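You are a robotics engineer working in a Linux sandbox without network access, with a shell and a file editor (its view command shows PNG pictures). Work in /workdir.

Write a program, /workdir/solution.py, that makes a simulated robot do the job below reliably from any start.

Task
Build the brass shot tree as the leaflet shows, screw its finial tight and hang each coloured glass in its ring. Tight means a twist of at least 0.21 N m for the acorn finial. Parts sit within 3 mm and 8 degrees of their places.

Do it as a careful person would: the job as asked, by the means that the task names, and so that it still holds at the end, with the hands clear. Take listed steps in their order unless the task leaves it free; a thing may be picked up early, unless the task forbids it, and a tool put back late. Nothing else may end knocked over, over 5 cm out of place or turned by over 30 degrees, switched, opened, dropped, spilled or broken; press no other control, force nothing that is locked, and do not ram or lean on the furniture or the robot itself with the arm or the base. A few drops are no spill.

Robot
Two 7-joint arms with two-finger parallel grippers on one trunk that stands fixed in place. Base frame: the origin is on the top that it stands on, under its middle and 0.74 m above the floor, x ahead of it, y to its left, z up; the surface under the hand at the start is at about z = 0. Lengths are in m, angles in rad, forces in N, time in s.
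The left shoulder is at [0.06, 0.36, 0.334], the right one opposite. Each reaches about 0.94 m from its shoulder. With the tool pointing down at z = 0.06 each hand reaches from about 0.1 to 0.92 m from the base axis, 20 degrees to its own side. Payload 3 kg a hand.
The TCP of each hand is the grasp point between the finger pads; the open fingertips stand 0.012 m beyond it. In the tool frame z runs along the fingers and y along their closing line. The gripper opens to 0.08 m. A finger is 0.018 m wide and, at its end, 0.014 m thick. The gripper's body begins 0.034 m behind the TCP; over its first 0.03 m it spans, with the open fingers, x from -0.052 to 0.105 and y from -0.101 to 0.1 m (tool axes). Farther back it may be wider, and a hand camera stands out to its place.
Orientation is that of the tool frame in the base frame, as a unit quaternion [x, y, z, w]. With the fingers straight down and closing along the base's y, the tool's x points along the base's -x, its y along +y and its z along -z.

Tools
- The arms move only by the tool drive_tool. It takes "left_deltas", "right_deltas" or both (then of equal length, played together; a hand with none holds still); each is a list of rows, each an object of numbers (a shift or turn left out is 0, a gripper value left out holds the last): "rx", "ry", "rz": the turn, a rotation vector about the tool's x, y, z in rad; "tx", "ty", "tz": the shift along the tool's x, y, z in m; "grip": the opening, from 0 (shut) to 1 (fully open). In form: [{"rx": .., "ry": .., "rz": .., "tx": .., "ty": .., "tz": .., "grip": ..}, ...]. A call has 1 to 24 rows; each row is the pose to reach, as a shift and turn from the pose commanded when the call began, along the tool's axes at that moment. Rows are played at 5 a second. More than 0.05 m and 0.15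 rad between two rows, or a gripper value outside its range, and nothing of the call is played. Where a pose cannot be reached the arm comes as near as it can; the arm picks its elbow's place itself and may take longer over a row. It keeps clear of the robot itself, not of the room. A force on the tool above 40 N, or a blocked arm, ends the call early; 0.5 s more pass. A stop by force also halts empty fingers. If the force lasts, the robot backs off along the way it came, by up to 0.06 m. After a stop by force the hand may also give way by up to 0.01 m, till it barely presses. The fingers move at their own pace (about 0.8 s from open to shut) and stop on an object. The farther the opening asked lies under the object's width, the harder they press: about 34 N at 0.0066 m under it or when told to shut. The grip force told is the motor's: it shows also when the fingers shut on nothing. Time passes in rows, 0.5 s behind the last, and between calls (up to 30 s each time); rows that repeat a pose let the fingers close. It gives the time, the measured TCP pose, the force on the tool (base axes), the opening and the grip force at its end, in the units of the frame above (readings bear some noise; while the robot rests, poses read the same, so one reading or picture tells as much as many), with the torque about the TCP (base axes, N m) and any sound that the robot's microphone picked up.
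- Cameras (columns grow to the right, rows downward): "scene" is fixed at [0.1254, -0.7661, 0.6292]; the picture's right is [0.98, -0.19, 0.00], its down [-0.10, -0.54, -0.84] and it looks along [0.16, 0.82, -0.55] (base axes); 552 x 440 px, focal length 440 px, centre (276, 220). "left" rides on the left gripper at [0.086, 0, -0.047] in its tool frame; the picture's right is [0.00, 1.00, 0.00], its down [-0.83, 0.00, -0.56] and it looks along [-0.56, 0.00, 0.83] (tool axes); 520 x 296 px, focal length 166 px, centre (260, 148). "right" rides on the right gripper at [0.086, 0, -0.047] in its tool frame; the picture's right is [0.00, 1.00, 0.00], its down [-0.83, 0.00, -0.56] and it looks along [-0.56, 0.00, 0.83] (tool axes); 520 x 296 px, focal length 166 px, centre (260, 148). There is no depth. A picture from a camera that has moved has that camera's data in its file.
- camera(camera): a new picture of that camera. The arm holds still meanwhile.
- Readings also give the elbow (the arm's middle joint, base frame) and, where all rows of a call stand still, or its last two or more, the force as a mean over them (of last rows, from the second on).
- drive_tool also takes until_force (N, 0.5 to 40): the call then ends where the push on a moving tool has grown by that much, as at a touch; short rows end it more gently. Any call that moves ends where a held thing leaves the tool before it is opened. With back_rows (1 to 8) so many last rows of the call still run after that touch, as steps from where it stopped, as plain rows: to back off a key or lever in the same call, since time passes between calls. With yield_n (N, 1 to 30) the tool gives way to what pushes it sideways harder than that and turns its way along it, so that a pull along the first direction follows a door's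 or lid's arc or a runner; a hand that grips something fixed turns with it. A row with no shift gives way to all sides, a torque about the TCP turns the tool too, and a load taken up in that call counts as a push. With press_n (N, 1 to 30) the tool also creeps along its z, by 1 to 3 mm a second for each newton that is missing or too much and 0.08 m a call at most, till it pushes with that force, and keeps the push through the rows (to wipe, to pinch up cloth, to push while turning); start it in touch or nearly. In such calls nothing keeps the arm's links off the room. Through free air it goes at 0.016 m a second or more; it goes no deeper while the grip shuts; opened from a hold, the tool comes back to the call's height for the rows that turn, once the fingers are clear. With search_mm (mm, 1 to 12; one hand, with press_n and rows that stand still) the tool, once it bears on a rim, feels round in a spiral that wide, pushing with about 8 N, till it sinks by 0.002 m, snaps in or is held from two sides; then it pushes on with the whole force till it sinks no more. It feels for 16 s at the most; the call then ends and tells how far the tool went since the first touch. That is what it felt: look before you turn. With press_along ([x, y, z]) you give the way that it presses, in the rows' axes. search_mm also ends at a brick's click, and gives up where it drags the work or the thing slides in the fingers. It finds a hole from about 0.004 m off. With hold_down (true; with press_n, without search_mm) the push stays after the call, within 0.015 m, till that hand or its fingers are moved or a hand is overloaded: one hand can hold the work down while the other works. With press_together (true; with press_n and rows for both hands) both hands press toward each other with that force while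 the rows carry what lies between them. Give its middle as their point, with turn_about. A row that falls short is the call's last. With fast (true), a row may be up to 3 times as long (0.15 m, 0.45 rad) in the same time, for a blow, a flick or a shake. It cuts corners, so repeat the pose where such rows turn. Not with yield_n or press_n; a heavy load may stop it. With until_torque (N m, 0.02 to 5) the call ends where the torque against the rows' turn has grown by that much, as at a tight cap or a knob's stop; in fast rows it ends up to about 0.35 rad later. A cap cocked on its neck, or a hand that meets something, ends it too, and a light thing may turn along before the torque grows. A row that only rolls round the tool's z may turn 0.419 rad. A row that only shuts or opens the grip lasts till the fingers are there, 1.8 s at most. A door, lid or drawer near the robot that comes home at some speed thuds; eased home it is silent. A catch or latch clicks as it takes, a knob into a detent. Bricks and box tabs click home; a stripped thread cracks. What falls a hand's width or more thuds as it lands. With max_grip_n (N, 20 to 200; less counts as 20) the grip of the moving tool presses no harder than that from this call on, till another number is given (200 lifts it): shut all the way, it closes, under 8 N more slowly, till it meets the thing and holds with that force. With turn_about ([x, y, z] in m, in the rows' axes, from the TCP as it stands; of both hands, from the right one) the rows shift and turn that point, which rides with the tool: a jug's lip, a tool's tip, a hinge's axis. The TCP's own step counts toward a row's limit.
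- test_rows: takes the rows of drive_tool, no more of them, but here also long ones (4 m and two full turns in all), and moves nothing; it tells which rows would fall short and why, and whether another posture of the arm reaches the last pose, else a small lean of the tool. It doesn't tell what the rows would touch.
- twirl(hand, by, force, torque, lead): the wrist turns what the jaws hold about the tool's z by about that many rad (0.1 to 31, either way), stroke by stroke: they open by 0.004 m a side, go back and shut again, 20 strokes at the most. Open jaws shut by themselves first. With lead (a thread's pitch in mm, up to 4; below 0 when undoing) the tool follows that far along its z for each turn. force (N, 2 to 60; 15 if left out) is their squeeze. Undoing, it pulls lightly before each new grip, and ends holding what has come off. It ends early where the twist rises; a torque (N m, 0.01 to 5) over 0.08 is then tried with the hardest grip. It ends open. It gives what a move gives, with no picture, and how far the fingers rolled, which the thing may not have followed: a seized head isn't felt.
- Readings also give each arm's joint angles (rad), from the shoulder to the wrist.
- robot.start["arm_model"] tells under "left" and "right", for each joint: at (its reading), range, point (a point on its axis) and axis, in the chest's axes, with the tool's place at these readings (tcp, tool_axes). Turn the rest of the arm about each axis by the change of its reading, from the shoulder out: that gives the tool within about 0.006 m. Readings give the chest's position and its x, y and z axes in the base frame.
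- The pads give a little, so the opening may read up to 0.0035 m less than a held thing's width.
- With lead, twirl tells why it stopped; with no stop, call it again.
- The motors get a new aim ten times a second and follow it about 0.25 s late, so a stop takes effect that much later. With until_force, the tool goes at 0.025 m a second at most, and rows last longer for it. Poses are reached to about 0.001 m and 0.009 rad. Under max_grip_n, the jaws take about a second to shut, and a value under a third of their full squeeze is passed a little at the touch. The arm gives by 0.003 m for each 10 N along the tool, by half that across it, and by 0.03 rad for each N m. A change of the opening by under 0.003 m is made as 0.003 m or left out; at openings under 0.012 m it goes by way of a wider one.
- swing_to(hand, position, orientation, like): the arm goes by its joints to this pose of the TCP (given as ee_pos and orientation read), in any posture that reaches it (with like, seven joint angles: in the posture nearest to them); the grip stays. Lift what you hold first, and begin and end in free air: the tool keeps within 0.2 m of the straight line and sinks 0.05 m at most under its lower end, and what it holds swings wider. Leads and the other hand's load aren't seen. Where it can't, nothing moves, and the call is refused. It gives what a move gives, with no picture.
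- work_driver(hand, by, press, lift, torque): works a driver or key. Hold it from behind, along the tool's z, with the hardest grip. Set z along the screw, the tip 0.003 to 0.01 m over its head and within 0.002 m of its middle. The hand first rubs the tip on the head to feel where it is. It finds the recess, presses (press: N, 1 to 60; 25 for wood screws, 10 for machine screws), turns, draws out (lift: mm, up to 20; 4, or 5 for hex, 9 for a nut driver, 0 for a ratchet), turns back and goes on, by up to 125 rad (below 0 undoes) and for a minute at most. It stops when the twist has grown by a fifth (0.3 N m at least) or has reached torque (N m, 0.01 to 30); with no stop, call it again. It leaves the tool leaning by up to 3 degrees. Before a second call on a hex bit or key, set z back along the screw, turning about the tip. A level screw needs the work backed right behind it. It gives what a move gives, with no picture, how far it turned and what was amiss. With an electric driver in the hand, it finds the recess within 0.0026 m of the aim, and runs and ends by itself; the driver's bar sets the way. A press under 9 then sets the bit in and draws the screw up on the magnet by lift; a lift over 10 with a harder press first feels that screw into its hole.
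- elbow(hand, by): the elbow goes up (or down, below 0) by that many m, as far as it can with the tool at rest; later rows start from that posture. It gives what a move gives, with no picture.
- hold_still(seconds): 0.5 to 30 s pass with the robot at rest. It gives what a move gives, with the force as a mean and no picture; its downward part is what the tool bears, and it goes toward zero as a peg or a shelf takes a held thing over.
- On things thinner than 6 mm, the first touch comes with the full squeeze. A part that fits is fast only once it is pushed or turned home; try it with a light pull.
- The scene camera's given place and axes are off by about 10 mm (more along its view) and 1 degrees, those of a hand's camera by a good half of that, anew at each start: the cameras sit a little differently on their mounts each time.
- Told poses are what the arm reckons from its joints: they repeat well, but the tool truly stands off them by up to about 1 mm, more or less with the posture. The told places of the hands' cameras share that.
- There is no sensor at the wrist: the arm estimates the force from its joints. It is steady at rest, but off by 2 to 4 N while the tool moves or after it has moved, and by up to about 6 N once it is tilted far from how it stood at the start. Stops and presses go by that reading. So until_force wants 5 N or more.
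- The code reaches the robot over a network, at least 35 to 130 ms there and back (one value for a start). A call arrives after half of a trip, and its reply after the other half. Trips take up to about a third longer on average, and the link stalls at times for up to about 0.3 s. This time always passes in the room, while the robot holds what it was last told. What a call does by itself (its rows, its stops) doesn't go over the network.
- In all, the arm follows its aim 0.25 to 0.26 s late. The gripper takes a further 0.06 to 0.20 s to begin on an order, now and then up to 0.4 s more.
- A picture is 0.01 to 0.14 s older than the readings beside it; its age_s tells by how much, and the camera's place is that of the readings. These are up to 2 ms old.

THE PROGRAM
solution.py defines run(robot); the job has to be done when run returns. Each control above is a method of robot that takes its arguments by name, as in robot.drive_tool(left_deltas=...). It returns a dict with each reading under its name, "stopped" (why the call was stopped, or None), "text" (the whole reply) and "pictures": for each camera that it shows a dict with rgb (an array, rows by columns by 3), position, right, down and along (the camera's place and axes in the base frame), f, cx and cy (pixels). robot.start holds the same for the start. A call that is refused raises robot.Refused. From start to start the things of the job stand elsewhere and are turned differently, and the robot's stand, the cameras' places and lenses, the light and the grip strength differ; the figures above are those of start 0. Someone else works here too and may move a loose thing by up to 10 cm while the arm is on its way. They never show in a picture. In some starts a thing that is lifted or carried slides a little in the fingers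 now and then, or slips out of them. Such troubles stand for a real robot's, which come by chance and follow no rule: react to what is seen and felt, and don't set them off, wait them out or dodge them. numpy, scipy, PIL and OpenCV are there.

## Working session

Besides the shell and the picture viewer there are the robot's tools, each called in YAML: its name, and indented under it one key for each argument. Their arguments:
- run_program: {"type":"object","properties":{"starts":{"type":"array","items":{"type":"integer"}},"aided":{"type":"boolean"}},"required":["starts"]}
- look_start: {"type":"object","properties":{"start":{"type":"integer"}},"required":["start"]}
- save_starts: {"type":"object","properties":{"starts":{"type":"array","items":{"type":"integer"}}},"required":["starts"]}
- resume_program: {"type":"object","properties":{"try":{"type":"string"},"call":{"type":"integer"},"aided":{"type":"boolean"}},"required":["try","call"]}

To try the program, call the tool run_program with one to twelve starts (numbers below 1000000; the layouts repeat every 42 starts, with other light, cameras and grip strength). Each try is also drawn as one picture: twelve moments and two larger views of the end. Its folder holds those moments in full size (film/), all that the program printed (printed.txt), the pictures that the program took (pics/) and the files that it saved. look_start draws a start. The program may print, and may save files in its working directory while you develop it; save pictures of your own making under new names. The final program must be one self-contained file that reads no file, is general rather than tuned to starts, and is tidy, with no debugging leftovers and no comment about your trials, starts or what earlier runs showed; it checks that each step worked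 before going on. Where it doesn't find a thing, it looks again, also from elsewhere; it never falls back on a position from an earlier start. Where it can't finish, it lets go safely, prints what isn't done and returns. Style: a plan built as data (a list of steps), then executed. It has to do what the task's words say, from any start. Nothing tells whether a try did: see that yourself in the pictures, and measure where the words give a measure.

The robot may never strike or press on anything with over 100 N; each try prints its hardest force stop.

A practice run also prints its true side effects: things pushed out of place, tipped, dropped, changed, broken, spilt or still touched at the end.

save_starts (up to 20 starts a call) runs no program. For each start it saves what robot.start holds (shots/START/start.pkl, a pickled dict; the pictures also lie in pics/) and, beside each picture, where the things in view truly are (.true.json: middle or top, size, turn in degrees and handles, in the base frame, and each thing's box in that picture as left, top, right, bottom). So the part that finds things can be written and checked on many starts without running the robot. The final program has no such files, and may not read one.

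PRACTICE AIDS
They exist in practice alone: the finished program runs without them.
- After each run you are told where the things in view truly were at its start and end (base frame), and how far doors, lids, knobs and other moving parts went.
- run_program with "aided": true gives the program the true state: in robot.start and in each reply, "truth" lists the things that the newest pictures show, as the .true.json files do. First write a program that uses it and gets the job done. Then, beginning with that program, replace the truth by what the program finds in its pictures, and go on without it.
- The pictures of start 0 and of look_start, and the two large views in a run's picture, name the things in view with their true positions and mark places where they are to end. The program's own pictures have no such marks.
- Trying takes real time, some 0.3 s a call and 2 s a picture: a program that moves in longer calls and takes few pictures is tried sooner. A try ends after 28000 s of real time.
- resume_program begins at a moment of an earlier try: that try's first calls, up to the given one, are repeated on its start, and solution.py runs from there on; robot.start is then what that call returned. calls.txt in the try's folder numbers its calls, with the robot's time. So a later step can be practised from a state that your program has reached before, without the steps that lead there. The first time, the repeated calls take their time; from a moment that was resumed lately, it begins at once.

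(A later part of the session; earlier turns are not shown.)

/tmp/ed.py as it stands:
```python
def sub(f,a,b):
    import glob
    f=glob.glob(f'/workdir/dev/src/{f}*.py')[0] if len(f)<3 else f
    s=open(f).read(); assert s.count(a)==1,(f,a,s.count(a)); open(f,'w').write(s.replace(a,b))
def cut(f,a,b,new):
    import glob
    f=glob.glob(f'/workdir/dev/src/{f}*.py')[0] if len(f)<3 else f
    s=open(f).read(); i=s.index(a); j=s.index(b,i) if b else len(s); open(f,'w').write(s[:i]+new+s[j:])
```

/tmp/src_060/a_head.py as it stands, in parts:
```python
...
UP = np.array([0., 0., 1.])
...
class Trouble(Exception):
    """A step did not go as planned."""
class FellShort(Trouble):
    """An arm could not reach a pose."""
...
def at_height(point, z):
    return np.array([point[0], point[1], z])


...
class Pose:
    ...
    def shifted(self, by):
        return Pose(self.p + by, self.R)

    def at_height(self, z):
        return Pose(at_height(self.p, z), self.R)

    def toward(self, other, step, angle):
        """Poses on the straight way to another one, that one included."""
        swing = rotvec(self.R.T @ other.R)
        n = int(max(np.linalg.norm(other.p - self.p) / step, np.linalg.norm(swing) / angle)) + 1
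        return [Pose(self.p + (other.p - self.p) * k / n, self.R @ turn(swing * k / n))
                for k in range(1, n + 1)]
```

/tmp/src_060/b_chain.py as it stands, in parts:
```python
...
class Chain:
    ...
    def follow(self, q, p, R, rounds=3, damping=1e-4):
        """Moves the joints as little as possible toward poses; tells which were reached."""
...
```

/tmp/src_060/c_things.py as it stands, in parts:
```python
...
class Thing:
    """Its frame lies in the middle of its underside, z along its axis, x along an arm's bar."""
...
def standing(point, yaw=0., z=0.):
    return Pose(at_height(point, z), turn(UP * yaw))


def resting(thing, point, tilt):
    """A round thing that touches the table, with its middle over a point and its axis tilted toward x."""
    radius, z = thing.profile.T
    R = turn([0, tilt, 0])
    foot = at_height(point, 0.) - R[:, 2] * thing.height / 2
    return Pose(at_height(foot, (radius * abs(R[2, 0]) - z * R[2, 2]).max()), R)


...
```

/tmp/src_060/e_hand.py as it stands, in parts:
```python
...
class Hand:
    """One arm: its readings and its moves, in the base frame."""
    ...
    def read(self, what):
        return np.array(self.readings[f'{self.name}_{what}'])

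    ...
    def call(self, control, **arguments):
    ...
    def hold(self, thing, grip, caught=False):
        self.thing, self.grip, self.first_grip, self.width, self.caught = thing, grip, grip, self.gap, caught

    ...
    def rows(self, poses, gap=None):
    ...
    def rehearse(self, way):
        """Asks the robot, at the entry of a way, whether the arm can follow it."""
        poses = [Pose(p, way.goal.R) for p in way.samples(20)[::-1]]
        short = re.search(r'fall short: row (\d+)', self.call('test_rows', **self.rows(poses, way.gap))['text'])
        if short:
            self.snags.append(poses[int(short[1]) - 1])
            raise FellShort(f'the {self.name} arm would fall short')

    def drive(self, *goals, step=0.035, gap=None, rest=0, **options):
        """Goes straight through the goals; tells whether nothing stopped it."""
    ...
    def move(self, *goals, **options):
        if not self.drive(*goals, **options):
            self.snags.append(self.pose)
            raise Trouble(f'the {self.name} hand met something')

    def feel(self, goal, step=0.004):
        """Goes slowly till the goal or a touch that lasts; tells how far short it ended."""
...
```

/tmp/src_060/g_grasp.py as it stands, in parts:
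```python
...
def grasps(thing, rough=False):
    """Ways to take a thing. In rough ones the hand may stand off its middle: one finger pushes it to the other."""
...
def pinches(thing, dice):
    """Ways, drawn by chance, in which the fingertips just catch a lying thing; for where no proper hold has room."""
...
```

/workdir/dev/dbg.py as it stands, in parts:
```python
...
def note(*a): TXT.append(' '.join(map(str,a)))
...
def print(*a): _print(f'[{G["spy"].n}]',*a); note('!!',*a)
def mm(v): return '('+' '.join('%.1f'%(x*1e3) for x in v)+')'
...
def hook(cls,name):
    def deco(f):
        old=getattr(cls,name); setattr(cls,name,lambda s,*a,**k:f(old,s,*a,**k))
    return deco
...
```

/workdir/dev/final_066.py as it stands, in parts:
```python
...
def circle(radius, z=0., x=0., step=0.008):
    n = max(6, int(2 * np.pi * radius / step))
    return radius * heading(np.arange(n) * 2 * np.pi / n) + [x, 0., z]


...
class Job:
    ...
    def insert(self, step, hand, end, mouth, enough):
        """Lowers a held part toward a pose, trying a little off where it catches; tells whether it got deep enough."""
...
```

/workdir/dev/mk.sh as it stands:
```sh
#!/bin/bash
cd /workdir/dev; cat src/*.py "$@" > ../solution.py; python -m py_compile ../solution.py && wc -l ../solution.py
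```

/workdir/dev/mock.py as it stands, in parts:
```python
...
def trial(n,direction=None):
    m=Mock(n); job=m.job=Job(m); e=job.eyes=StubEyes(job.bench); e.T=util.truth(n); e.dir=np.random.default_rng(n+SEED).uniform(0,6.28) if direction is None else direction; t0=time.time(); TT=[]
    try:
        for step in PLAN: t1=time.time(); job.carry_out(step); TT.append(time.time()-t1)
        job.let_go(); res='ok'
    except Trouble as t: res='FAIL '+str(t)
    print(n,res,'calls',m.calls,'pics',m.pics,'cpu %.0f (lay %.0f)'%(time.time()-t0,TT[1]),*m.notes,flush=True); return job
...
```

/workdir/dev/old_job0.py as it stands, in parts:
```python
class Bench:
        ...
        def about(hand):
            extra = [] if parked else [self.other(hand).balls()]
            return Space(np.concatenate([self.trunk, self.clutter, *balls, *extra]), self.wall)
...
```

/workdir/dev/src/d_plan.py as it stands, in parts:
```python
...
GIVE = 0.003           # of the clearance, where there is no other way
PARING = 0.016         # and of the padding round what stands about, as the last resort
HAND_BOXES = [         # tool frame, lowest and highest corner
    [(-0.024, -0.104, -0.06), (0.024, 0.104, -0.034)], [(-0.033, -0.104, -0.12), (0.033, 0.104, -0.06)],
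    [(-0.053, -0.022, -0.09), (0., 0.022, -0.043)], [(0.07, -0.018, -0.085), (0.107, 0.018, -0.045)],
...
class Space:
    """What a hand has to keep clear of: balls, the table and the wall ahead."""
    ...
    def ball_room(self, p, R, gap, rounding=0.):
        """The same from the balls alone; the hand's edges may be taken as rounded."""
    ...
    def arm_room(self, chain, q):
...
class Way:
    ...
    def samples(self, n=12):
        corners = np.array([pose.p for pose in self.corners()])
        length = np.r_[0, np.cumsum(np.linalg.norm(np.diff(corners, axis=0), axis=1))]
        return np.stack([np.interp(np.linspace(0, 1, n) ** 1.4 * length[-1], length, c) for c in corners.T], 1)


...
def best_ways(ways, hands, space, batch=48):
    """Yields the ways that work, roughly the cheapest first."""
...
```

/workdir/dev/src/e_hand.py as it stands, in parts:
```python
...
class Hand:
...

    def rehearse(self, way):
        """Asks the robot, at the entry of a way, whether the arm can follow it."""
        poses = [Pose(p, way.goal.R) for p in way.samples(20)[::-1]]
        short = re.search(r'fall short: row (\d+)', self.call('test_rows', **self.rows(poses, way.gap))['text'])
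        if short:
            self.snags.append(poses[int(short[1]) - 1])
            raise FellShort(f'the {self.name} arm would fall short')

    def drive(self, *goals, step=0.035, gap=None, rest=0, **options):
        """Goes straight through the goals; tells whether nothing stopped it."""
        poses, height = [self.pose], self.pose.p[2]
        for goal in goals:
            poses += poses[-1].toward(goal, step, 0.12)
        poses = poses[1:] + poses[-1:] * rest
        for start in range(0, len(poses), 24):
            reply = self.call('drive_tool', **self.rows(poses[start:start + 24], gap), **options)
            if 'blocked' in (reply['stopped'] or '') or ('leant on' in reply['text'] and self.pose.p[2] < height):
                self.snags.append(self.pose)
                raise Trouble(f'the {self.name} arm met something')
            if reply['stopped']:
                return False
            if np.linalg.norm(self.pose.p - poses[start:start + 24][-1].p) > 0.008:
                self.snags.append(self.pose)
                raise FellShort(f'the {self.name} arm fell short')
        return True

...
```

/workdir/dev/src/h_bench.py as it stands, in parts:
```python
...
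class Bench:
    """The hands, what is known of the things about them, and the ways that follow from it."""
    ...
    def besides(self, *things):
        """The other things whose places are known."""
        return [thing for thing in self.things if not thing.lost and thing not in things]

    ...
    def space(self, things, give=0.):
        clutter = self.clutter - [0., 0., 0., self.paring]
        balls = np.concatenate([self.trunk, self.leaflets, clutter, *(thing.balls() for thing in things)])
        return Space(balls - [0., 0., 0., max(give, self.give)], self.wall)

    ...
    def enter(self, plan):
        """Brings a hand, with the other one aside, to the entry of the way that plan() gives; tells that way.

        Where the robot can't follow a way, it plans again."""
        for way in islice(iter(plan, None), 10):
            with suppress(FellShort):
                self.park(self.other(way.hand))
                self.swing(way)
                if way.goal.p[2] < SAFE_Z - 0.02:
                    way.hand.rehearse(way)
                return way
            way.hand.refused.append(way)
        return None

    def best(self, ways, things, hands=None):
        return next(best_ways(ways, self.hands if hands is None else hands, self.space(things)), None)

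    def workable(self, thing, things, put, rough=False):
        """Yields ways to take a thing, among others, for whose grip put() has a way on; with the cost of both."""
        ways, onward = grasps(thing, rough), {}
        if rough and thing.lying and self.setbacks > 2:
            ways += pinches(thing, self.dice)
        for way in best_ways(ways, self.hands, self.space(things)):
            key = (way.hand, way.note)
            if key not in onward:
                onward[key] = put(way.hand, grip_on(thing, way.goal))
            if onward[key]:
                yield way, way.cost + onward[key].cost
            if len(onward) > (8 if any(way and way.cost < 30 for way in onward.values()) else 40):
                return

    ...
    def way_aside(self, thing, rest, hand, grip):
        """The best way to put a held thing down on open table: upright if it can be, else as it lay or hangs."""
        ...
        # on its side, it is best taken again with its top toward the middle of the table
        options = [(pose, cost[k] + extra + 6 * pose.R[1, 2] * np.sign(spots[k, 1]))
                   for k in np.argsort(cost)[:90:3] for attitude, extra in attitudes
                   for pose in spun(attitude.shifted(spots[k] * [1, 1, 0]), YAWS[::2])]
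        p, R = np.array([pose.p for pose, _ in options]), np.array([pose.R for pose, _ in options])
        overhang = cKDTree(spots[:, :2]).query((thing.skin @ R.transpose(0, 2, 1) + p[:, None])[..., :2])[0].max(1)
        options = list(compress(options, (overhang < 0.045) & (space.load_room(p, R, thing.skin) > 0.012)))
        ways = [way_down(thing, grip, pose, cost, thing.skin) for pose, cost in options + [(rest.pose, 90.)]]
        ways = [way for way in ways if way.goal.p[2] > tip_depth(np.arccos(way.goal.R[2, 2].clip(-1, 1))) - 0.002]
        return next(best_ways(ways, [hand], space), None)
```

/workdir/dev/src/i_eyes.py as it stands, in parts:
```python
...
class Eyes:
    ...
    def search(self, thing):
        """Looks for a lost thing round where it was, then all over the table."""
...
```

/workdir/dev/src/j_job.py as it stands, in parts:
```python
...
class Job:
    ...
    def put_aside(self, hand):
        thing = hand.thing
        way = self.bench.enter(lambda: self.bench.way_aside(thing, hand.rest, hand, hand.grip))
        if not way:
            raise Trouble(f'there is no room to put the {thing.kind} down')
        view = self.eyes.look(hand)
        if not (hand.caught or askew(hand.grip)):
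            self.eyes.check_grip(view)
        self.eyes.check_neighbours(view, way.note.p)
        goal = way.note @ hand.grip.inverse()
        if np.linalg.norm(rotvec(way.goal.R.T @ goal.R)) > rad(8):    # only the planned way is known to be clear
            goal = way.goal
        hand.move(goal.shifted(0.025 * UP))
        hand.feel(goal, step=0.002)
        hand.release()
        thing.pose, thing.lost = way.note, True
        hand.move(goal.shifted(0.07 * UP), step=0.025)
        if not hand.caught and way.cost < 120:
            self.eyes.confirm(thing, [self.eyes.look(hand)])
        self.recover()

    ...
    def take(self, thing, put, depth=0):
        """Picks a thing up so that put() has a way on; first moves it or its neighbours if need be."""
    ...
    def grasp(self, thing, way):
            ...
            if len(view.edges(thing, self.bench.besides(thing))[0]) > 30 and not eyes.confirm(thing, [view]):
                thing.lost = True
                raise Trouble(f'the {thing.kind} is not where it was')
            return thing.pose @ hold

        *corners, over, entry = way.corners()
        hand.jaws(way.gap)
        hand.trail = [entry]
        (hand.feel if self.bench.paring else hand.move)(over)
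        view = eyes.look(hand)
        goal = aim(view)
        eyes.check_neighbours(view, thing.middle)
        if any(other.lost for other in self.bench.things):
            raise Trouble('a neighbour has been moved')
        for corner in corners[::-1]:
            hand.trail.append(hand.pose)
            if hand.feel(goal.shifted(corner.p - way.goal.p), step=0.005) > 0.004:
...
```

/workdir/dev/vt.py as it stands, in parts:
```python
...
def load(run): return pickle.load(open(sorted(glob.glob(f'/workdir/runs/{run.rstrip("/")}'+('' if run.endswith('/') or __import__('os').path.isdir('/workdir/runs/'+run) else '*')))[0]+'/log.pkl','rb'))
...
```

```bash
cd /workdir/dev; cat > /tmp/c5.py <<'E'
import sys,pickle,glob,numpy as np
sys.path.insert(0,'/workdir/dev')
import final_066 as S
from scipy.spatial import cKDTree
res={}
for f in sorted(glob.glob('/workdir/runs/0[456]*/log.pkl')):
    try: D=pickle.load(open(f,'rb')); L=D['log']; leaf,clut,spots,wall=D['world']
    except Exception as e: continue
    T={(t['name'],tuple(t['centre'])):t for l in L[:16] for t in l['truth'] or []}
    if not len(clut): continue
    tree=cKDTree(clut[:,:3])
    for t in T.values():
        if any(w in t['name'] for w in ('tree','shooter','sleeve','finial','leaflet')) or t['size'][2]<0.04: continue
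        c=t['centre']
        if not (-0.6<c[1]<0.66): continue
        rim=S.circle(min(t['size'][:2])/2)+[c[0],c[1],c[2]+t['size'][2]/2]
        rim=rim[np.sign(c[1])*(rim[:,1]-c[1])<=0.001]
        res.setdefault((t['name'],),[]).append((round((tree.query(rim)[0].max()-0.018)*1000),c[1],f[14:-8]))
for k,v in res.items(): v.sort(reverse=True); print(k,len(v),[x[0] for x in v][:40],v[:3])
print(S.FIELD)
E
python /tmp/c5.py; grep -n "def bare_pixels" -B2 -A24 src/f4_find.py; grep -n "def wooden" -A12 src/*.py
```

```text
('mist pump',) 50 [6, 1, 1, 1, -3, -3, -3, -3, -3, -3, -3, -3, -4, -5, -5, -6, -6, -8, -8, -8, -8, -8, -8, -8, -9, -9, -9, -9, -9, -9, -9, -9, -9, -9, -9, -9, -10, -10, -10, -10] [(6, -0.285, '049_start29'), (1, -0.435, '051_start61'), (1, -0.435, '051_start59')]
('small rye bottle',) 47 [38, 28, 18, 9, 3, 2, -1, -1, -1, -1, -1, -1, -1, -1, -1, -1, -3, -6, -6, -6, -6, -6, -6, -7, -7, -7, -7, -7, -7, -7, -7, -7, -7, -7, -7, -7, -7, -7, -7, -7] [(38, -0.365, '049_start29'), (28, -0.515, '041_start10'), (18, -0.515, '040_start10')]
('amber rinse bottle',) 48 [36, -3, -3, -3, -4, -4, -5, -5, -5, -6, -6, -6, -7, -7, -7, -7, -7, -7, -7, -8, -8, -8, -8, -8, -8, -8, -9, -9, -9, -9, -9, -9, -10, -10, -10, -10, -10, -10, -10, -10] [(36, -0.375, '049_start29'), (-3, -0.525, '057_start70'), (-3, -0.525, '055_start70')]
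('pump holder',) 47 [6, 0, -2, -2, -3, -4, -5, -5, -6, -6, -6, -6, -6, -6, -6, -7, -7, -7, -7, -7, -7, -7, -8, -8, -8, -9, -9, -9, -9, -10, -10, -10, -10, -10, -10, -10, -10, -10, -10, -10] [(6, -0.385, '050_start54'), (0, -0.435, '051_start66'), (-2, -0.335, '051_start68')]
('red dasher bottle',) 48 [20, 2, -2, -2, -2, -2, -2, -2, -2, -2, -2, -2, -2, -6, -7, -7, -9, -10, -10, -10, -10, -10, -10, -10, -10, -10, -10, -10, -10, -10, -10, -10, -10, -10, -10, -10, -10, -10, -10, -10] [(20, -0.425, '041_start10'), (2, -0.175, '065_start123'), (-2, -0.375, '069_start321')]
('absinthe glass',) 54 [33, 31, 28, 28, 28, 23, 23, 23, 22, 19, 19, 17, 17, 17, 17, 17, 17, 17, 17, 17, 17, 17, 16, 16, 11, 9, 9, 9, 9, 9, 9, 9, 9, 9, 9, 9, 9, 9, 9, 9] [(33, 0.645, '050_start51'), (31, 0.595, '054_start72'), (28, 0.545, '057_start70')]
('speed pourer',) 44 [-3, -3, -3, -4, -4, -4, -4, -6, -6, -6, -6, -6, -6, -6, -7, -8, -8, -8, -8, -8, -10, -10, -10, -10, -10, -10, -10, -10, -10, -10, -10, -10, -10, -10, -10, -10, -10, -10, -10, -10] [(-3, -0.413, '051_start61'), (-3, -0.413, '051_start59'), (-3, -0.413, '044_start7')]
('bar board',) 7 [76, 61, 32, 21, 21, 21, 21] [(76, -0.53, '065_start123'), (61, -0.53, '041_start34'), (32, -0.53, '040_start20')]
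('dasher top',) 12 [-2, -3, -4, -7, -7, -7, -7, -7, -7, -9, -10, -10] [(-2, -0.457, '051_start61'), (-3, -0.207, '041_start34'), (-4, -0.307, '049_start23')]
[[-0.08 -0.56]
 [ 0.66  0.72]]
153-
154-
155:def bare_pixels(view):
156-    """Where a picture shows a stretch of bare table, or any wide and even surface."""
157-    x, y = (cv2.GaussianBlur(slope, (0, 0), 0.8) for slope in view.slopes)
158-    slope = np.sqrt((x * x + y * y).sum(2))
159-    even = ndimage.binary_opening(slope < max(0.016, 2.4 * np.percentile(slope, 30)), np.ones((2, 2)))
160-    labels = ndimage.label(even)[0]
161-    size = np.bincount(labels.ravel(), 1 + 7 * wooden(view).ravel())
162-    return ndimage.binary_dilation(even & (size[labels] > 4000))
163-
164-
165-def find_clutter(views, things, fixed):
166-    """Balls over what else stands about, as high as the pictures leave it possible; and spots of open table."""
167-    places = raster(FIELD, 0.01)[:, :, None] + np.outer(np.arange(0.005, 0.16, 0.01), UP)
168-    foot = places[:, :, 0]
169-    free, looks = np.zeros((2, *places.shape[:3]))
170-    table, shown = np.zeros((2, *foot.shape[:2]))
171-    for view in views:
172-        pixels = view.project(places)
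173-        bare, seen = view.lookup(bare_pixels(view), pixels)
174-        free, looks = free + (bare & seen), looks + seen
175-        table += (bare & seen)[..., 0] & view.lookup(wooden(view), pixels[:, :, 0])[0]
176-        shown += seen[..., 0] & ~hidden_by_balls(view.bodies, foot.reshape(-1, 3), view.camera.p).reshape(shown.shape)
177-    ours = cKDTree(np.concatenate([thing.balls()[:, :2] for thing in things])).query(foot[..., :2])[0] < 0.026
178-    known = ours | (shown < 2)
179-    for *centre, radius in fixed[fixed[:, 2] < 0.1]:
src/f4_find.py:151:def wooden(view):
src/f4_find.py-152-    return (np.abs(view.tint) < [0.25, 0.06, 0.08]).all(2)
src/f4_find.py-153-
src/f4_find.py-154-
src/f4_find.py-155-def bare_pixels(view):
src/f4_find.py-156-    """Where a picture shows a stretch of bare table, or any wide and even surface."""
src/f4_find.py-157-    x, y = (cv2.GaussianBlur(slope, (0, 0), 0.8) for slope in view.slopes)
src/f4_find.py-158-    slope = np.sqrt((x * x + y * y).sum(2))
src/f4_find.py-159-    even = ndimage.binary_opening(slope < max(0.016, 2.4 * np.percentile(slope, 30)), np.ones((2, 2)))
src/f4_find.py-160-    labels = ndimage.label(even)[0]
src/f4_find.py-161-    size = np.bincount(labels.ravel(), 1 + 7 * wooden(view).ravel())
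src/f4_find.py-162-    return ndimage.binary_dilation(even & (size[labels] > 4000))
src/f4_find.py-163-
```

```bash
cd /workdir/dev; cp -r src src_066; cat > /tmp/e1.py <<'E'
import sys; sys.path.insert(0,'/workdir/dev')
from ed import *
sub('d','''PARING = 0.016         # and of the padding round what stands about, as the last resort
''','''PARING = 0.016         # and of the padding round what stands about, as the last resort
UNSEEN = 0.04          # how far clear glass may stand out beyond what is seen of it
''')
cut('e','    def rehearse(self, way):','    def drive(self','''    def rehearse(self, way, space):
        """Checks, at the entry of a way, that the arm can follow it from the posture that it has taken."""
        poses, q = [Pose(p, way.goal.R) for p in way.samples(20)[::-1]], self.read('joint angles')[None]
        short = re.search(r'fall short: row (\\d+)', self.call('test_rows', **self.rows(poses, way.gap))['text'])
        for row, pose in enumerate(poses, 1):
            q = self.chain.follow(q, pose.p[None], pose.R[None])[0]
            if (short and row == int(short[1])) or space.arm_room(self.chain, q)[0] < 0.003:
                self.snags.append(pose)
                raise FellShort(f'the {self.name} arm would fall short or touch something')

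''')
sub('h','way.hand.rehearse(way)','way.hand.rehearse(way, self.space(self.besides(way.hand.thing)))')
sub('h','''    def best(self, ways, things, hands=None):''','''    def encroachment(self, poses):
        """How deep a hand in each pose reaches into the room that unseen glass may take."""
        p, R = np.array([pose.p for pose in poses]), np.array([pose.R for pose in poses])
        return -Space(self.clutter + [0., 0., 0., UNSEEN], np.inf).ball_room(p, R, 0.08).clip(None, 0)

    def wary(self, ways):
        """The same ways, the dearer the nearer they end to what stands about."""
        depths = self.encroachment([way.goal for way in ways]) if ways else []
        return [replace(way, cost=way.cost + 250 * depth) for way, depth in zip(ways, depths)]

    def lower(self, hand, goal):
        """Takes a hand to a goal; near what stands about, it feels its way."""
        poses = hand.pose.toward(goal, 0.01, 0.12)
        clear = np.logical_and.accumulate(self.encroachment(poses) == 0).sum()
        if clear:
            hand.move(poses[clear - 1])
        if clear < len(poses) and hand.feel(goal, step=0.005) > 0.004:
            hand.snags.append(hand.pose)
            raise Trouble(f'the {hand.name} hand met something')

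    def best(self, ways, things, hands=None):''')
sub('h','for way in best_ways(ways, self.hands, self.space(things)):\n            key','for way in best_ways(self.wary(ways), self.hands, self.space(things)):\n            key')
sub('h','''- 0.002]
        return next(best_ways(ways, [hand], space), None)''','''- 0.002]
        return next(best_ways(self.wary(ways), [hand], space), None)''')
sub('j','(hand.feel if self.bench.paring else hand.move)(over)','self.bench.lower(hand, over)')
sub('j','''        hand.move(goal.shifted(0.025 * UP))
        hand.feel(goal, step=0.002)''','''        self.bench.lower(hand, goal.shifted(0.025 * UP))
        hand.feel(goal, step=0.002)''')
E
python /tmp/e1.py; diff -r src_066 src | head -90; cat ed.py; cat src/g_grasp.py | sed -n 1,120p
```

```text
diff -r src_066/d_plan.py src/d_plan.py
9a10
> UNSEEN = 0.04          # how far clear glass may stand out beyond what is seen of it
diff -r src_066/e_hand.py src/e_hand.py
78,80c78,80
<     def rehearse(self, way):
<         """Asks the robot, at the entry of a way, whether the arm can follow it."""
<         poses = [Pose(p, way.goal.R) for p in way.samples(20)[::-1]]
---
>     def rehearse(self, way, space):
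>         """Checks, at the entry of a way, that the arm can follow it from the posture that it has taken."""
>         poses, q = [Pose(p, way.goal.R) for p in way.samples(20)[::-1]], self.read('joint angles')[None]
82,84c82,86
<         if short:
<             self.snags.append(poses[int(short[1]) - 1])
<             raise FellShort(f'the {self.name} arm would fall short')
---
>         for row, pose in enumerate(poses, 1):
>             q = self.chain.follow(q, pose.p[None], pose.R[None])[0]
>             if (short and row == int(short[1])) or space.arm_room(self.chain, q)[0] < 0.003:
>                 self.snags.append(pose)
>                 raise FellShort(f'the {self.name} arm would fall short or touch something')
diff -r src_066/h_bench.py src/h_bench.py
73c73
<                     way.hand.rehearse(way)
---
>                     way.hand.rehearse(way, self.space(self.besides(way.hand.thing)))
77a78,97
>     def encroachment(self, poses):
>         """How deep a hand in each pose reaches into the room that unseen glass may take."""
>         p, R = np.array([pose.p for pose in poses]), np.array([pose.R for pose in poses])
>         return -Space(self.clutter + [0., 0., 0., UNSEEN], np.inf).ball_room(p, R, 0.08).clip(None, 0)
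> 
>     def wary(self, ways):
>         """The same ways, the dearer the nearer they end to what stands about."""
>         depths = self.encroachment([way.goal for way in ways]) if ways else []
>         return [replace(way, cost=way.cost + 250 * depth) for way, depth in zip(ways, depths)]
> 
>     def lower(self, hand, goal):
>         """Takes a hand to a goal; near what stands about, it feels its way."""
>         poses = hand.pose.toward(goal, 0.01, 0.12)
>         clear = np.logical_and.accumulate(self.encroachment(poses) == 0).sum()
>         if clear:
>             hand.move(poses[clear - 1])
>         if clear < len(poses) and hand.feel(goal, step=0.005) > 0.004:
>             hand.snags.append(hand.pose)
>             raise Trouble(f'the {hand.name} hand met something')
> 
86c106
<         for way in best_ways(ways, self.hands, self.space(things)):
---
>         for way in best_ways(self.wary(ways), self.hands, self.space(things)):
201c221
<         return next(best_ways(ways, [hand], space), None)
---
>         return next(best_ways(self.wary(ways), [hand], space), None)
diff -r src_066/j_job.py src/j_job.py
252c252
<         hand.move(goal.shifted(0.025 * UP))
---
>         self.bench.lower(hand, goal.shifted(0.025 * UP))
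297c297
<         (hand.feel if self.bench.paring else hand.move)(over)
---
>         self.bench.lower(hand, over)
def sub(f,a,b):
    import glob
    f=glob.glob(f'/workdir/dev/src/{f}*.py')[0] if len(f)<3 else f
    s=open(f).read(); assert s.count(a)==1,(f,a,s.count(a)); open(f,'w').write(s.replace(a,b))
def cut(f,a,b,new):
    import glob
    f=glob.glob(f'/workdir/dev/src/{f}*.py')[0] if len(f)<3 else f
    s=open(f).read(); i=s.index(a); j=s.index(b,i) if b else len(s); open(f,'w').write(s[:i]+new+s[j:])


# ---------------------------------------------------------- grasps and places

TILTS = rad([0, -12, 12, -24, 24, -36, 36, -48, -62])
YAWS = rad(np.arange(0, 360, 15))


def tip_depth(tilt):
    """How far the fingertips reach under the TCP."""
    return 0.012 * abs(np.cos(tilt)) + 0.009 * abs(np.sin(tilt))


def span(thing, grip):
    """From where to where a thing's round body reaches along the closing line."""
    radius, z = thing.profile.T
    centre, side = grip.p[1] + z * grip.R[1, 2], radius * np.hypot(*grip.R[1, :2])
    return np.array([(centre - side).min(), (centre + side).max()])


def opening(thing, grip):
    return min(0.08, 0.002 * np.round((np.ptp(span(thing, grip)) + 0.018) / 0.002))


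def askew(grip):
    return abs(grip.R[1, 2]) > 0.2


def grip_on(thing, tool):
    """A thing's pose in the tool frame, once the fingers have brought it midway between them."""
    grip = tool.inverse() @ thing.pose
    if askew(grip):
        return grip.shifted([0., -span(thing, grip).mean(), 0.])
    axis = grip.R[:, 2]
    square = turn(np.cross(axis, unit(axis * [1, 0, 1])))
    pivot = grip.p - axis * (axis @ grip.p)
    return Pose(pivot * [1, 0, 1] + square @ (grip.p - pivot), square @ grip.R)


def holds_standing(thing):
    """Yields tool poses on a standing thing, each with its cost and a name for the grip that it gives."""
    for tilt, yaw in product(TILTS, YAWS):
        if thing.kind in REACH:
            skew = abs(wrap(yaw, np.pi))
            astride = skew < rad(35)
            if thing.upside_down and not astride:
                continue
            z = tip_depth(tilt) + (0.003 if astride else 0.0065)
            axes, name = tool_axes(thing.yaw + yaw, tilt), (tilt, yaw)
            cost = 16 * tilt ** 2 + 2 * (not astride) + 3 * (skew < rad(20))
        else:
            z = {'sleeve': 0.043, 'glass': 0.049, 'finial': 0.015}[thing.shape]
            axes, name, cost = tool_axes(yaw, tilt), tilt, 8 * tilt ** 2
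        yield Pose(thing.middle + (z - thing.height / 2) * UP, axes), cost, name


def holds_lying(thing, rough):
    """The same on a lying thing; rough holds lie askew to its axis and only serve to move it."""
    axis, ground = thing.pose.R[:, 2], thing.balls()[:, 2].min().clip(0)
    waist = {'sleeve': 0.023, 'glass': 0.046, 'finial': 0.011}[thing.shape]
    for yaw in YAWS if rough else YAWS[::12]:
        skew = abs(wrap(yaw, np.pi))
        point = thing.pose.p + axis * np.interp(skew, rad([25, 60]), [waist, thing.height / 2])
        for tilt in TILTS if skew > 0.1 else rad(np.arange(-60, 30, 6)):
            z = max(point[2], ground + tip_depth(tilt) + 0.002)
            tool = Pose(at_height(point, z), tool_axes(bearing(axis) + yaw, tilt))
            cost = 2 * tilt ** 2 + 6 * abs(np.sin(2 * skew)) + 2 * skew
            if thing.shape == 'glass' and (skew > 0.1 or tool.R[:, 2] @ axis > -0.24):
                cost += 15         # this hold can't stand it up
            yield tool, cost, (tilt, yaw)


def grasps(thing, rough=False):
    """Ways to take a thing. In rough ones the hand may stand off its middle: one finger pushes it to the other."""
    ways = []
    for goal, cost, name in holds_lying(thing, rough) if thing.lying else holds_standing(thing):
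        grip = grip_on(thing, goal)
        way = Way(goal, cost, opening(thing, grip), load=grip.carry(thing.skin), note=name)
        wide = replace(way, cost=cost + 23, gap=min(way.gap + 0.024, 0.08))
        ways += [way] + [replace(wide, goal=goal.shifted(side * goal.R[:, 1])) for side in (0.0125, -0.0125) if rough]
    return with_detours(ways)


def pinches(thing, dice):
    """Ways, drawn by chance, in which the fingertips just catch a lying thing; for where no proper hold has room."""
    axis, ways = thing.pose.R[:, 2], []
    for yaw, tilt, along, side, play in dice.uniform([0, -1.15, -2, -2, 2], [2 * np.pi, 0.8, 2, 2, 6], (9000, 5)):
        skew = abs(wrap(yaw, np.pi))
        along = np.clip(along, -1, 1) * np.interp(skew, rad([40, 70]), [1, 0])
        tool = Pose(thing.middle + along * thing.height / 2 * axis, tool_axes(bearing(axis) + yaw, tilt))
        low, high = span(thing, tool.inverse() @ thing.pose)
        gap = min(0.008 * int((high - low) / 0.008 + play), 0.08)
        across = (low + high) / 2 + np.clip(side, -1, 1) * max((gap - high + low) / 2 - 0.004, 0.)
        goal = tool.shifted(across * tool.R[:, 1] + (tip_depth(tilt) - 0.007) * UP)
        cost = 35 + 8 * abs(along) + 8 * np.sin(2 * skew)
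        ways.append(Way(goal, cost, gap, load=grip_on(thing, goal).carry(thing.skin), note=(yaw, tilt)))
    p, R = np.array([way.goal.p for way in ways]), np.array([way.goal.R for way in ways])
    return with_detours(list(compress(ways, Space(thing.balls(), np.inf).ball_room(p, R, None) > 0.002)))


def with_detours(ways):
    """Adds ways that first lead off to the side on which the hand leans."""
    detours = [replace(way, cost=way.cost + 8, out=(z * UP, z * UP - 0.08 * heading(bearing(way.goal.R[:, 2]))))
               for way in ways if way.goal.R[2, 2] > -0.954 for z in (0.022, 0.006)]
    return with_drift(ways + detours)


def with_drift(ways):
    """Adds, for ways near the robot, ones that keep off its shoulders as they rise."""
    return ways + [replace(way, cost=way.cost + 2, drift=0.1) for way in ways if way.goal.p[0] < 0.32]


def way_down(thing, grip, pose, cost, skin):
    """The way that puts a held thing in a pose."""
    return Way(pose @ grip.inverse(), cost, opening(thing, grip), load=grip.carry(skin), note=pose)


def spun(pose, angles):
    """A pose turned about the upright through its origin."""
    return [Pose(pose.p, turn(UP * angle) @ pose.R) for angle in angles]
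```

```bash
cd /workdir/dev; nproc; sed -n 1,200p mock.py | cut -c1-200 | tail -60
```

```text
2
class Mock:
    class Refused(Exception): pass
    def __init__(s,n):
        s.start=util.load(n); s.r={k:v for k,v in s.start.items() if k not in('pictures','truth')}; s.ch={h:Chain(s.start['arm_model'][h],np.array(s.start['chest position'])) for h in HANDS}; s.calls=
    def pose(s,h): return Pose(np.array(s.r[h+'_ee_pos']),Rotation.from_quat(s.r[h+'_orientation']).as_matrix())
    def put(s,h,P,q):
        q2,ok=s.ch[h].follow(np.array(q)[None],P.p[None],P.R[None],8)
        if not ok[0]: s.notes.append('unreached'); p,R,_=s.ch[h].forward(q2); P=Pose(p[0],R[0])
        s.r[h+'_ee_pos']=P.p.tolist(); s.r[h+'_orientation']=Rotation.from_matrix(P.R).as_quat().tolist(); s.r[h+'_joint angles']=q2[0].tolist()
    def reply(s,stopped=None): s.calls+=1; return dict(s.r,stopped=stopped,text='')
    def drive_tool(s,**k):
        for h in HANDS:
            P=s.pose(h); last=Pose(np.zeros(3))
            rows=k.get(h+'_deltas',[]); assert len(rows)<=24
            for r in rows:
                d=Pose(np.array([r['tx'],r['ty'],r['tz']]),turn([r['rx'],r['ry'],r['rz']])); assert np.linalg.norm(d.p-last.p)<=0.05; last=d
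                s.put(h,P@d,s.r[h+'_joint angles']); H=s.job.bench.hands[HANDS.index(h)]
                if H.thing and H.thing.kind=='finial':
                    f=(P@d@H.grip).p; off=apart(f,s.job.bench.stand.pose.p); floor=STUD_TOP if off>0.003 else 0.2115
                    if off<0.02 and f[2]<floor: s.put(h,(P@d).shifted((floor-f[2])*UP),s.r[h+'_joint angles']); return s.reply('force')
                if 'grip' in r:
                    g=r['grip']*0.08
                    if g==0:
                        t=min(s.job.bench.things,key=lambda t:np.linalg.norm(t.middle-P.p)); g=np.ptp(span(t,P.inverse()@t.pose)); s.notes.append(h[0].upper()+':'+t.kind.split()[0][:3]+('%+d'%np.degre
                    s.r[h+'_finger_gap']=g
        return s.reply()
    def swing_to(s,hand,position,orientation,like): s.put(hand,Pose(np.array(position),Rotation.from_quat(orientation).as_matrix()),like); return s.reply()
    def test_rows(s,**k): return dict(stopped=None,text='every row is in reach')
    def twirl(s,**k): return s.reply('the twist at the wrist rose to the torque asked for')
class V:
    def edges(s,*a): return [[0]*99]
class StubEyes(Eyes):
    def look(s,hand): v=V(); v.hand=hand; hand.robot.pics+=1; return v
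    def survey(s,stray):
        b=s.bench; s.tour(); T=s.T; C=[]; L=[]
        b.things=[from_truth(t,s.dir) for t in T if t['name'] in NAMES]; b.stand=[t for t in b.things if t.kind=='stand'][0]; b.stand.placed=True
        for k in set(PARTS):
            for _ in range(PARTS.count(k)-sum(t.kind==k for t in b.things)): b.hands[0].robot.notes.append('(no '+k+')'); b.things.append(Thing(k,standing(max(raster([[0.2,-0.3],[0.45,0.4]],0.02).resh
        for t in T:
            if 'leaflet' in t['name']: L.append(leaflet_balls(standing([t['centre'][0]-0.0965,t['centre'][1]],wrap(rad(t['yaw']+90),np.pi)))); b.wall=t['centre'][0]+0.11 if 'tree' in t['name'] else b.
            elif t['name'] not in NAMES and max(t['size'][:2])<0.1 and t['foot_top_z'][1]>0.035:
                r=max(t['size'][:2])/2+0.008; top=max(0.08,t['foot_top_z'][1]+0.01)
                C+=[padded(circle(rr,z,step=0.012)+at_height(t['centre'],0),0.008) for rr,z in [(r,z) for z in np.arange(top,0,-0.012)]+[(r/2,top)]]
        b.leaflets=np.concatenate(L or [np.zeros((0,4))]); b.clutter=np.concatenate(C) if C else np.zeros((0,4)); s.look_at_post()
        P=np.concatenate([t.balls() for t in b.things]); b.spots=raster([[0.05,P[:,1].min()+0.01],[0.55,P[:,1].max()]],0.02).reshape(-1,3)
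    def confirm(s,thing,*a,**k): thing.lost=False; return True
    def check_neighbours(s,*a): pass
    def search(s,thing): thing.lost=False
    def check_grip(s,v): return True
    def sight(s,step,v): return step.place(s.bench.things)
def trial(n,direction=None):
    m=Mock(n); job=m.job=Job(m); e=job.eyes=StubEyes(job.bench); e.T=util.truth(n); e.dir=np.random.default_rng(n+SEED).uniform(0,6.28) if direction is None else direction; t0=time.time(); TT=[]
    try:
        for step in PLAN: t1=time.time(); job.carry_out(step); TT.append(time.time()-t1)
        job.let_go(); res='ok'
    except Trouble as t: res='FAIL '+str(t)
    print(n,res,'calls',m.calls,'pics',m.pics,'cpu %.0f (lay %.0f)'%(time.time()-t0,TT[1]),*m.notes,flush=True); return job
SEED=int(sys.argv[2]) if len(sys.argv)>2 else 0; TRIES=4
if __name__=='__main__':
    for n in eval(sys.argv[1]): trial(n)
```

```bash
cd /workdir/dev; head -12 mock.py | cut -c1-160; cat src/*.py > /tmp/new_sol.py; (timeout 560 python mock.py "[25,27,11]" > /tmp/m_a.txt 2>&1 &) ; cat > /tmp/c6.py <<'E'
import sys,pickle,time,numpy as np
sys.path.insert(0,'/tmp')
import new_sol as S
D=pickle.load(open('/workdir/runs/069_start321/log.pkl','rb')); L=D['log']; l=L[80]
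class R: start=l['readings']
b=S.Bench(R); b.leaflets,b.clutter,b.spots,b.wall=D['world']; print(len(b.clutter))
b.things=[S.Thing(k,S.Pose(*p),x,y) for k,p,x,y in l['things']]; b.stand=b.things[0]
h=b.hands[0]; t=b.things[l['held']]; h.hold(t,S.Pose(*l['grip'])); rest=S.Thing(t.kind,S.standing(np.array([0.073,-0.233,0])))
b.setbacks=2; t0=time.time(); w=b.way_aside(t,rest,h,h.grip); print('aside',w.goal.p.round(3),w.goal.R[:,2].round(2),w.cost,b.encroachment([w.goal]),time.time()-t0)
poses=h.pose.toward(h.pose.at_height(0.0745),0.01,0.12); e=b.encroachment(poses); print([round(p.p[2],3) for p,x in zip(poses,e) if x>0])
t=S.Thing('orange glass',S.standing(np.array([0.38,-0.30,0.])))
for rough in (False,True):
    W=S.grasps(t,rough); t0=time.time(); V=b.wary(W); print(len(W),time.time()-t0,np.percentile([v.cost-w.cost for v,w in zip(V,W)],[0,50,100]))
t=S.Thing('orange glass',S.resting(t,S.UP,1.6).shifted([0.38,-0.3,0])); W=S.pinches(t,b.dice); t0=time.time(); V=b.wary(W); print(len(W),time.time()-t0)
E
python /tmp/c6.py; timeout 480 python mock.py "[3,17,33]" 2>&1 | cut -c1-300; sleep 20; cut -c1-300 /tmp/m_a.txt
```

```text
# kinematic mock of the robot and stub eyes: tests the job layer on all layouts
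import sys,time,pickle,glob,json,traceback
exec(''.join(open(f).read() for f in sorted(glob.glob('/workdir/dev/src/*.py')))); exec(open('/workdir/dev/x_truth.py').read())
sys.path.insert(0,'/workdir/dev'); import util
class Mock:
    class Refused(Exception): pass
    def __init__(s,n):
        s.start=util.load(n); s.r={k:v for k,v in s.start.items() if k not in('pictures','truth')}; s.ch={h:Chain(s.start['arm_model'][h],np.array(s.start['ches
    def pose(s,h): return Pose(np.array(s.r[h+'_ee_pos']),Rotation.from_quat(s.r[h+'_orientation']).as_matrix())
    def put(s,h,P,q):
        q2,ok=s.ch[h].follow(np.array(q)[None],P.p[None],P.R[None],8)
        if not ok[0]: s.notes.append('unreached'); p,R,_=s.ch[h].forward(q2); P=Pose(p[0],R[0])
3077
aside [0.44  0.42  0.049] [-0.85  0.23 -0.47] 10.947050834995599 [0.0013939] 0.5320272445678711
[np.float64(0.173), np.float64(0.163), np.float64(0.153), np.float64(0.143), np.float64(0.133), np.float64(0.124), np.float64(0.114), np.float64(0.104), np.float64(0.094), np.float64(0.084), np.float64(0.075)]
504 0.3523390293121338 [ 3.61079257 14.49999958 14.49999958]
1512 0.9407761096954346 [ 3.01888864 14.49999958 14.49999958]
18581 12.06404709815979
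thread the long arm: the right arm fell short
3 ok calls 316 pics 93 cpu 129 (lay 27) R:sle-48 R:fin+18 unreached unreached unreached unreached unreached unreached unreached unreached unreached unreached unreached unreached unreached unreached unreached unreached unreached unreached unreached L:lon R:sle R:med L:sle+12 R:sho L:fin-18 L:gre-12 R
17 ok calls 309 pics 94 cpu 151 (lay 27) L:gre-12 R:lon R:sle-12 R:med L:sle-11 R:sho R:fin+12 L:fin-18 R:gre-24 L:gre L:ora L:ora+24 L:blu+24 R:blu
33 ok calls 260 pics 86 cpu 81 (lay 23) (no blue glass) (no green glass) R:lon-12 R:sle-24 R:med R:sle L:sho-12 L:fin-24 R:gre R:gre-48 L:ora+36 R:ora L:blu L:blu+11
25 ok calls 330 pics 98 cpu 119 (lay 29) R:blu-24 L:lon-12 R:sle R:med R:sle R:sho+12 L:gre+24 L:ora-11 L:fin+6 L:gre R:gre L:ora-48 L:ora-12 R:blu L:blu
27 ok calls 324 pics 98 cpu 106 (lay 16) L:lon-12 R:sle+36 R:med L:sle+24 R:sho+12 L:fin-12 L:fin-18 L:gre-12 L:ora-12 L:gre+24 R:gre-24 R:ora L:ora L:blu+24 L:blu-24
11 ok calls 320 pics 98 cpu 119 (lay 18) R:lon L:sle-12 R:med+12 R:sle+24 R:sho-24 L:ora-12 L:blu-11 L:fin-6 L:fin-12 L:gre-35 L:gre+24 R:ora-36 R:ora L:blu L:blu-12
```

```bash
cd /workdir/dev; sed 's#/workdir/dev/src/#/workdir/dev/src_066/#' mock.py > /tmp/mock_old.py; (timeout 400 python /tmp/mock_old.py "[3]" 2>&1 | sed 's/\( unreached\)\+/ UNR/g' | cut -c1-300 > /tmp/m_a.txt &); cat > /tmp/m4.py <<'E'
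import sys; sys.argv=['x','[]']
exec(open('/workdir/dev/mock.py').read())
old=Hand.drive
def drive(s,*g,**k):
    try: return old(s,*g,**k)
    except FellShort:
        print([f.name for f in traceback.extract_stack()[-7:-1]],s.pose.p.round(3),g[-1].p.round(3),np.round(s.read('joint angles'),2)); raise
Hand.drive=drive
trial(3)
E
timeout 400 python /tmp/m4.py 2>&1 | sed 's/\( unreached\)\+/ UNR/g' | cut -c1-400; sleep 5; cat /tmp/m_a.txt
```

```text
['thread', 'mount', 'fetch', 'set_aside', 'put_aside', 'move'] [ 0.422  0.357 -0.011] [0.445 0.392 0.087] [ 1.1   1.73  0.04  0.1  -0.05  1.19  0.04]
thread the long arm: the right arm fell short
3 ok calls 316 pics 93 cpu 124 (lay 27) R:sle-48 R:fin+18 UNR L:lon R:sle R:med L:sle+12 R:sho L:fin-18 L:gre-12 R:gre L:ora-12 L:ora L:blu-12 R:blu
thread the long arm: the right arm fell short
3 ok calls 316 pics 93 cpu 121 (lay 27) R:sle-48 R:fin+18 UNR L:lon R:sle R:med L:sle+12 R:sho L:fin-18 L:gre-12 R:gre L:ora-12 L:ora L:blu-12 R:blu
```

```bash
cd /workdir/dev; cat >> /tmp/dbg2.py <<'E'
@hook(Hand,'rehearse')
def _(old,s,way,space):
    try: old(s,way,space)
    except FellShort: note('  REHEARSAL refused',s.name,mm(way.goal.p),'at',mm(s.snags[-1].p),np.round(s.read('joint angles'),2)); raise
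E
./mk.sh dbg.py /tmp/dbg2.py
```

```text
2403 ../solution.py
```

run_program:
  starts: [321,277]
  aided: true

```text
start 321: the program ran to its end; ended at 1350 s after 691 calls; force stops 0; side effects: none; picture: runs/071_start321/film.png
truly, at the start (base frame, m): tree stand middle [0.343, 0.047, 0.108], turned -86.0 degrees; long tree arm middle [0.361, 0.177, 0.009], turned -3.0 degrees; spacer sleeve middle [0.106, 0.232, 0.023], turned -171.0 degrees; green shooter glass middle [0.254, -0.133, 0.029], turned -25.0 degrees; green shooter glass middle [0.073, -0.233, 0.029], turned 96.0 degrees; medium tree arm middle [0.344, 0.259, 0.009], turned 0.0 degrees; spacer sleeve middle [0.192, -0.285, 0.023], turned 43.0 degrees; orange shooter glass middle [0.369, -0.239, 0.029], turned -138.0 degrees; orange shooter glass middle [0.148, -0.119, 0.029], turned 180.0 degrees; short tree arm middle [0.33, 0.386, 0.009], turned -141.0 degrees; blue shooter glass middle [0.192, 0.028, 0.029], turned 99.0 degrees; blue shooter glass middle [0.367, -0.094, 0.029], turned 162.0 degrees; acorn finial middle [0.496, -0.072, 0.012], turned 30.0 degrees; small rye bottle middle [0.49, -0.465, 0.07], turned -90.0 degrees; red dasher bottle middle [0.465, -0.375, 0.05], turned -90.0 degrees; shot tree leaflet middle [0.649, -0.032, 0.133], turned -92.0 degrees
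truly, at the end (base frame, m): tree stand middle [0.343, 0.047, 0.108], turned -86.0 degrees; long tree arm middle [0.343, 0.047, 0.067], turned -26.0 degrees; green shooter glass middle [0.457, -0.009, 0.056], turned 68.0 degrees; green shooter glass middle [0.229, 0.102, 0.056], turned -56.0 degrees; medium tree arm middle [0.343, 0.047, 0.131], turned 33.0 degrees; spacer sleeve middle [0.342, 0.046, 0.163], turned -75.0 degrees; orange shooter glass middle [0.261, -0.007, 0.12], turned -60.0 degrees; orange shooter glass middle [0.425, 0.101, 0.12], turned -56.0 degrees; short tree arm middle [0.342, 0.047, 0.195], turned -86.0 degrees; blue shooter glass middle [0.348, -0.022, 0.184], turned -121.0 degrees; blue shooter glass middle [0.338, 0.115, 0.184], turned -28.0 degrees; acorn finial middle [0.343, 0.047, 0.225], turned -119.0 degrees; copper stirring spoon middle [0.237, -0.727, 0.021], turned -90.0 degrees; absinthe glass middle [0.42, 0.695, 0.053], turned -90.0 degrees; spoon holder middle [0.237, -0.72, 0.013], turned -90.0 degrees; pewter saucer middle [0.31, 0.695, 0.007], turned -90.0 degrees
[191] pick_out sleeve True like 0.82 from (420.0 300.0 23.0) to (409.5 300.5 23.0) tilt 0 ERR (0.5 -0.5 0.0) tilt 0/0
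[191] thread the sleeve: the sleeve sat badly in the fingers
[248] aside finial
[281] pick_out finial True like 0.68 from (359.8 359.9 12.7) to (367.9 355.4 12.7) tilt 102 ERR (0.9 0.4 0.7) tilt 102/101
[377] aside green glass
[377] aside orange glass
[433] hang the green glass: the right arm fell short
[437] aside green glass
[498] hang the green glass: there is no way to take the green glass
[498] aside green glass
[691] The tree is built, its finial is tight and the six glasses hang in their rings.

start 277: the program ran to its end; ended at 1021 s after 552 calls; force stops 0; side effects: none; picture: runs/071_start277/film.png
truly, at the start (base frame, m): tree stand middle [0.346, 0.057, 0.108], turned -93.0 degrees; long tree arm middle [0.375, 0.18, 0.009], turned 0.0 degrees; spacer sleeve middle [0.395, -0.14, 0.023], turned -58.0 degrees; green shooter glass middle [0.478, -0.124, 0.029], turned 122.0 degrees; green shooter glass middle [0.136, -0.189, 0.029], turned 101.0 degrees; medium tree arm middle [0.403, 0.256, 0.009], turned -6.0 degrees; spacer sleeve middle [0.154, 0.175, 0.023], turned -137.0 degrees; orange shooter glass middle [0.323, -0.278, 0.029], turned -108.0 degrees; orange shooter glass middle [0.302, -0.081, 0.029], turned -103.0 degrees; short tree arm middle [0.31, 0.386, 0.009], turned -141.0 degrees; blue shooter glass middle [0.183, 0.106, 0.029], turned 141.0 degrees; blue shooter glass middle [0.107, 0.014, 0.029], turned -5.0 degrees; acorn finial middle [0.249, -0.221, 0.012], turned 95.0 degrees; shot tree leaflet middle [0.652, -0.057, 0.133], turned -87.0 degrees; red dasher bottle middle [0.465, -0.375, 0.05], turned -90.0 degrees; mist pump middle [0.36, -0.385, 0.057], turned -90.0 degrees
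truly, at the end (base frame, m): tree stand middle [0.423, 0.004, 0.108], turned -94.0 degrees; long tree arm middle [0.423, 0.004, 0.067], turned 86.0 degrees; spacer sleeve middle [0.423, 0.004, 0.099], turned 28.0 degrees; green shooter glass middle [0.432, 0.131, 0.056], turned -33.0 degrees; green shooter glass middle [0.414, -0.123, 0.056], turned 97.0 degrees; medium tree arm middle [0.423, 0.004, 0.131], turned -34.0 degrees; spacer sleeve middle [0.423, 0.005, 0.163], turned -141.0 degrees; orange shooter glass middle [0.504, -0.05, 0.12], turned 143.0 degrees; orange shooter glass middle [0.343, 0.057, 0.12], turned -164.0 degrees; short tree arm middle [0.423, 0.004, 0.195], turned -155.0 degrees; blue shooter glass middle [0.361, -0.026, 0.184], turned 106.0 degrees; blue shooter glass middle [0.485, 0.033, 0.184], turned -39.0 degrees; acorn finial middle [0.423, 0.004, 0.225], turned -124.0 degrees; copper stirring spoon middle [0.237, -0.727, 0.021], turned -90.0 degrees; absinthe glass middle [0.42, 0.695, 0.053], turned -90.0 degrees; spoon holder middle [0.237, -0.72, 0.013], turned -90.0 degrees
[53] find the parts: the stand was not seen clearly
[107] aside sleeve
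[273] aside green glass
[552] The tree is built, its finial is tight and the six glasses hang in their rings.
```

```bash
cd /workdir/dev; ./mk.sh; cp ../solution.py final_072.py; awk 'length>120' ../solution.py | wc -l; for r in ../runs/071_*; do echo $r; grep -c REHEARSAL $r/log.txt; grep -E "REHEARSAL|leant|limit" $r/log.txt | cut -c1-200 | head -24; done
```

```text
2307 ../solution.py
0
../runs/071_start277
1
  REHEARSAL refused left (135.5 -188.9 49.0) at (135.5 -188.9 328.1) [ 0.68 -0.07  0.7   2.12  0.26  0.97 -1.12]
../runs/071_start321
12
  REHEARSAL refused left (71.8 -232.9 49.0) at (75.2 -227.1 71.0) [ 1.   -0.24  0.4   2.36  0.53  0.73 -1.03]
  REHEARSAL refused left (71.8 -232.9 49.0) at (81.3 -197.4 71.0) [-0.59  0.53  2.1   2.43 -0.54  0.64  0.04]
  REHEARSAL refused left (61.0 -226.7 49.0) at (61.0 -226.7 49.0) [ 1.14 -0.2   0.05  2.41  1.15  0.7   1.4 ]
  REHEARSAL refused left (72.7 -232.6 49.0) at (72.7 -232.6 49.0) [-0.85  0.39  2.29  2.5   0.23  0.42 -0.88]
  REHEARSAL refused left (61.9 -226.3 49.0) at (61.9 -226.3 65.3) [ 1.27 -0.29  0.17  2.51  1.25  0.53  1.5 ]
  REHEARSAL refused right (61.9 -226.3 49.0) at (61.9 -226.3 55.2) [ 1.03 -0.52  0.18  2.54  0.17  1.95  0.09]
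  REHEARSAL refused left (72.7 -232.6 49.0) at (82.3 -196.8 55.0) [-0.58  0.54  2.09  2.43 -0.55  0.64  0.04]
  REHEARSAL refused left (72.7 -232.6 49.0) at (72.7 -232.6 65.3) [-0.79  0.42  2.22  2.5   0.13  0.41 -0.81]
  REHEARSAL refused right (61.9 -226.3 49.0) at (61.9 -226.3 49.0) [ 1.06 -0.37 -0.06  2.42 -0.05  1.92 -0.02]
  REHEARSAL refused left (61.9 -226.3 49.0) at (61.9 -226.3 66.3) [ 1.12 -0.21  0.07  2.41  1.15  0.7   1.4 ]
  REHEARSAL refused left (72.7 -232.6 49.0) at (72.8 -232.4 55.0) [ 1.   -0.24  0.4   2.36  0.53  0.74 -1.04]
  REHEARSAL refused right (61.9 -226.3 49.0) at (61.9 -226.3 66.3) [ 0.9  -0.37  0.09  2.42 -0.03  1.92 -0.08]
```

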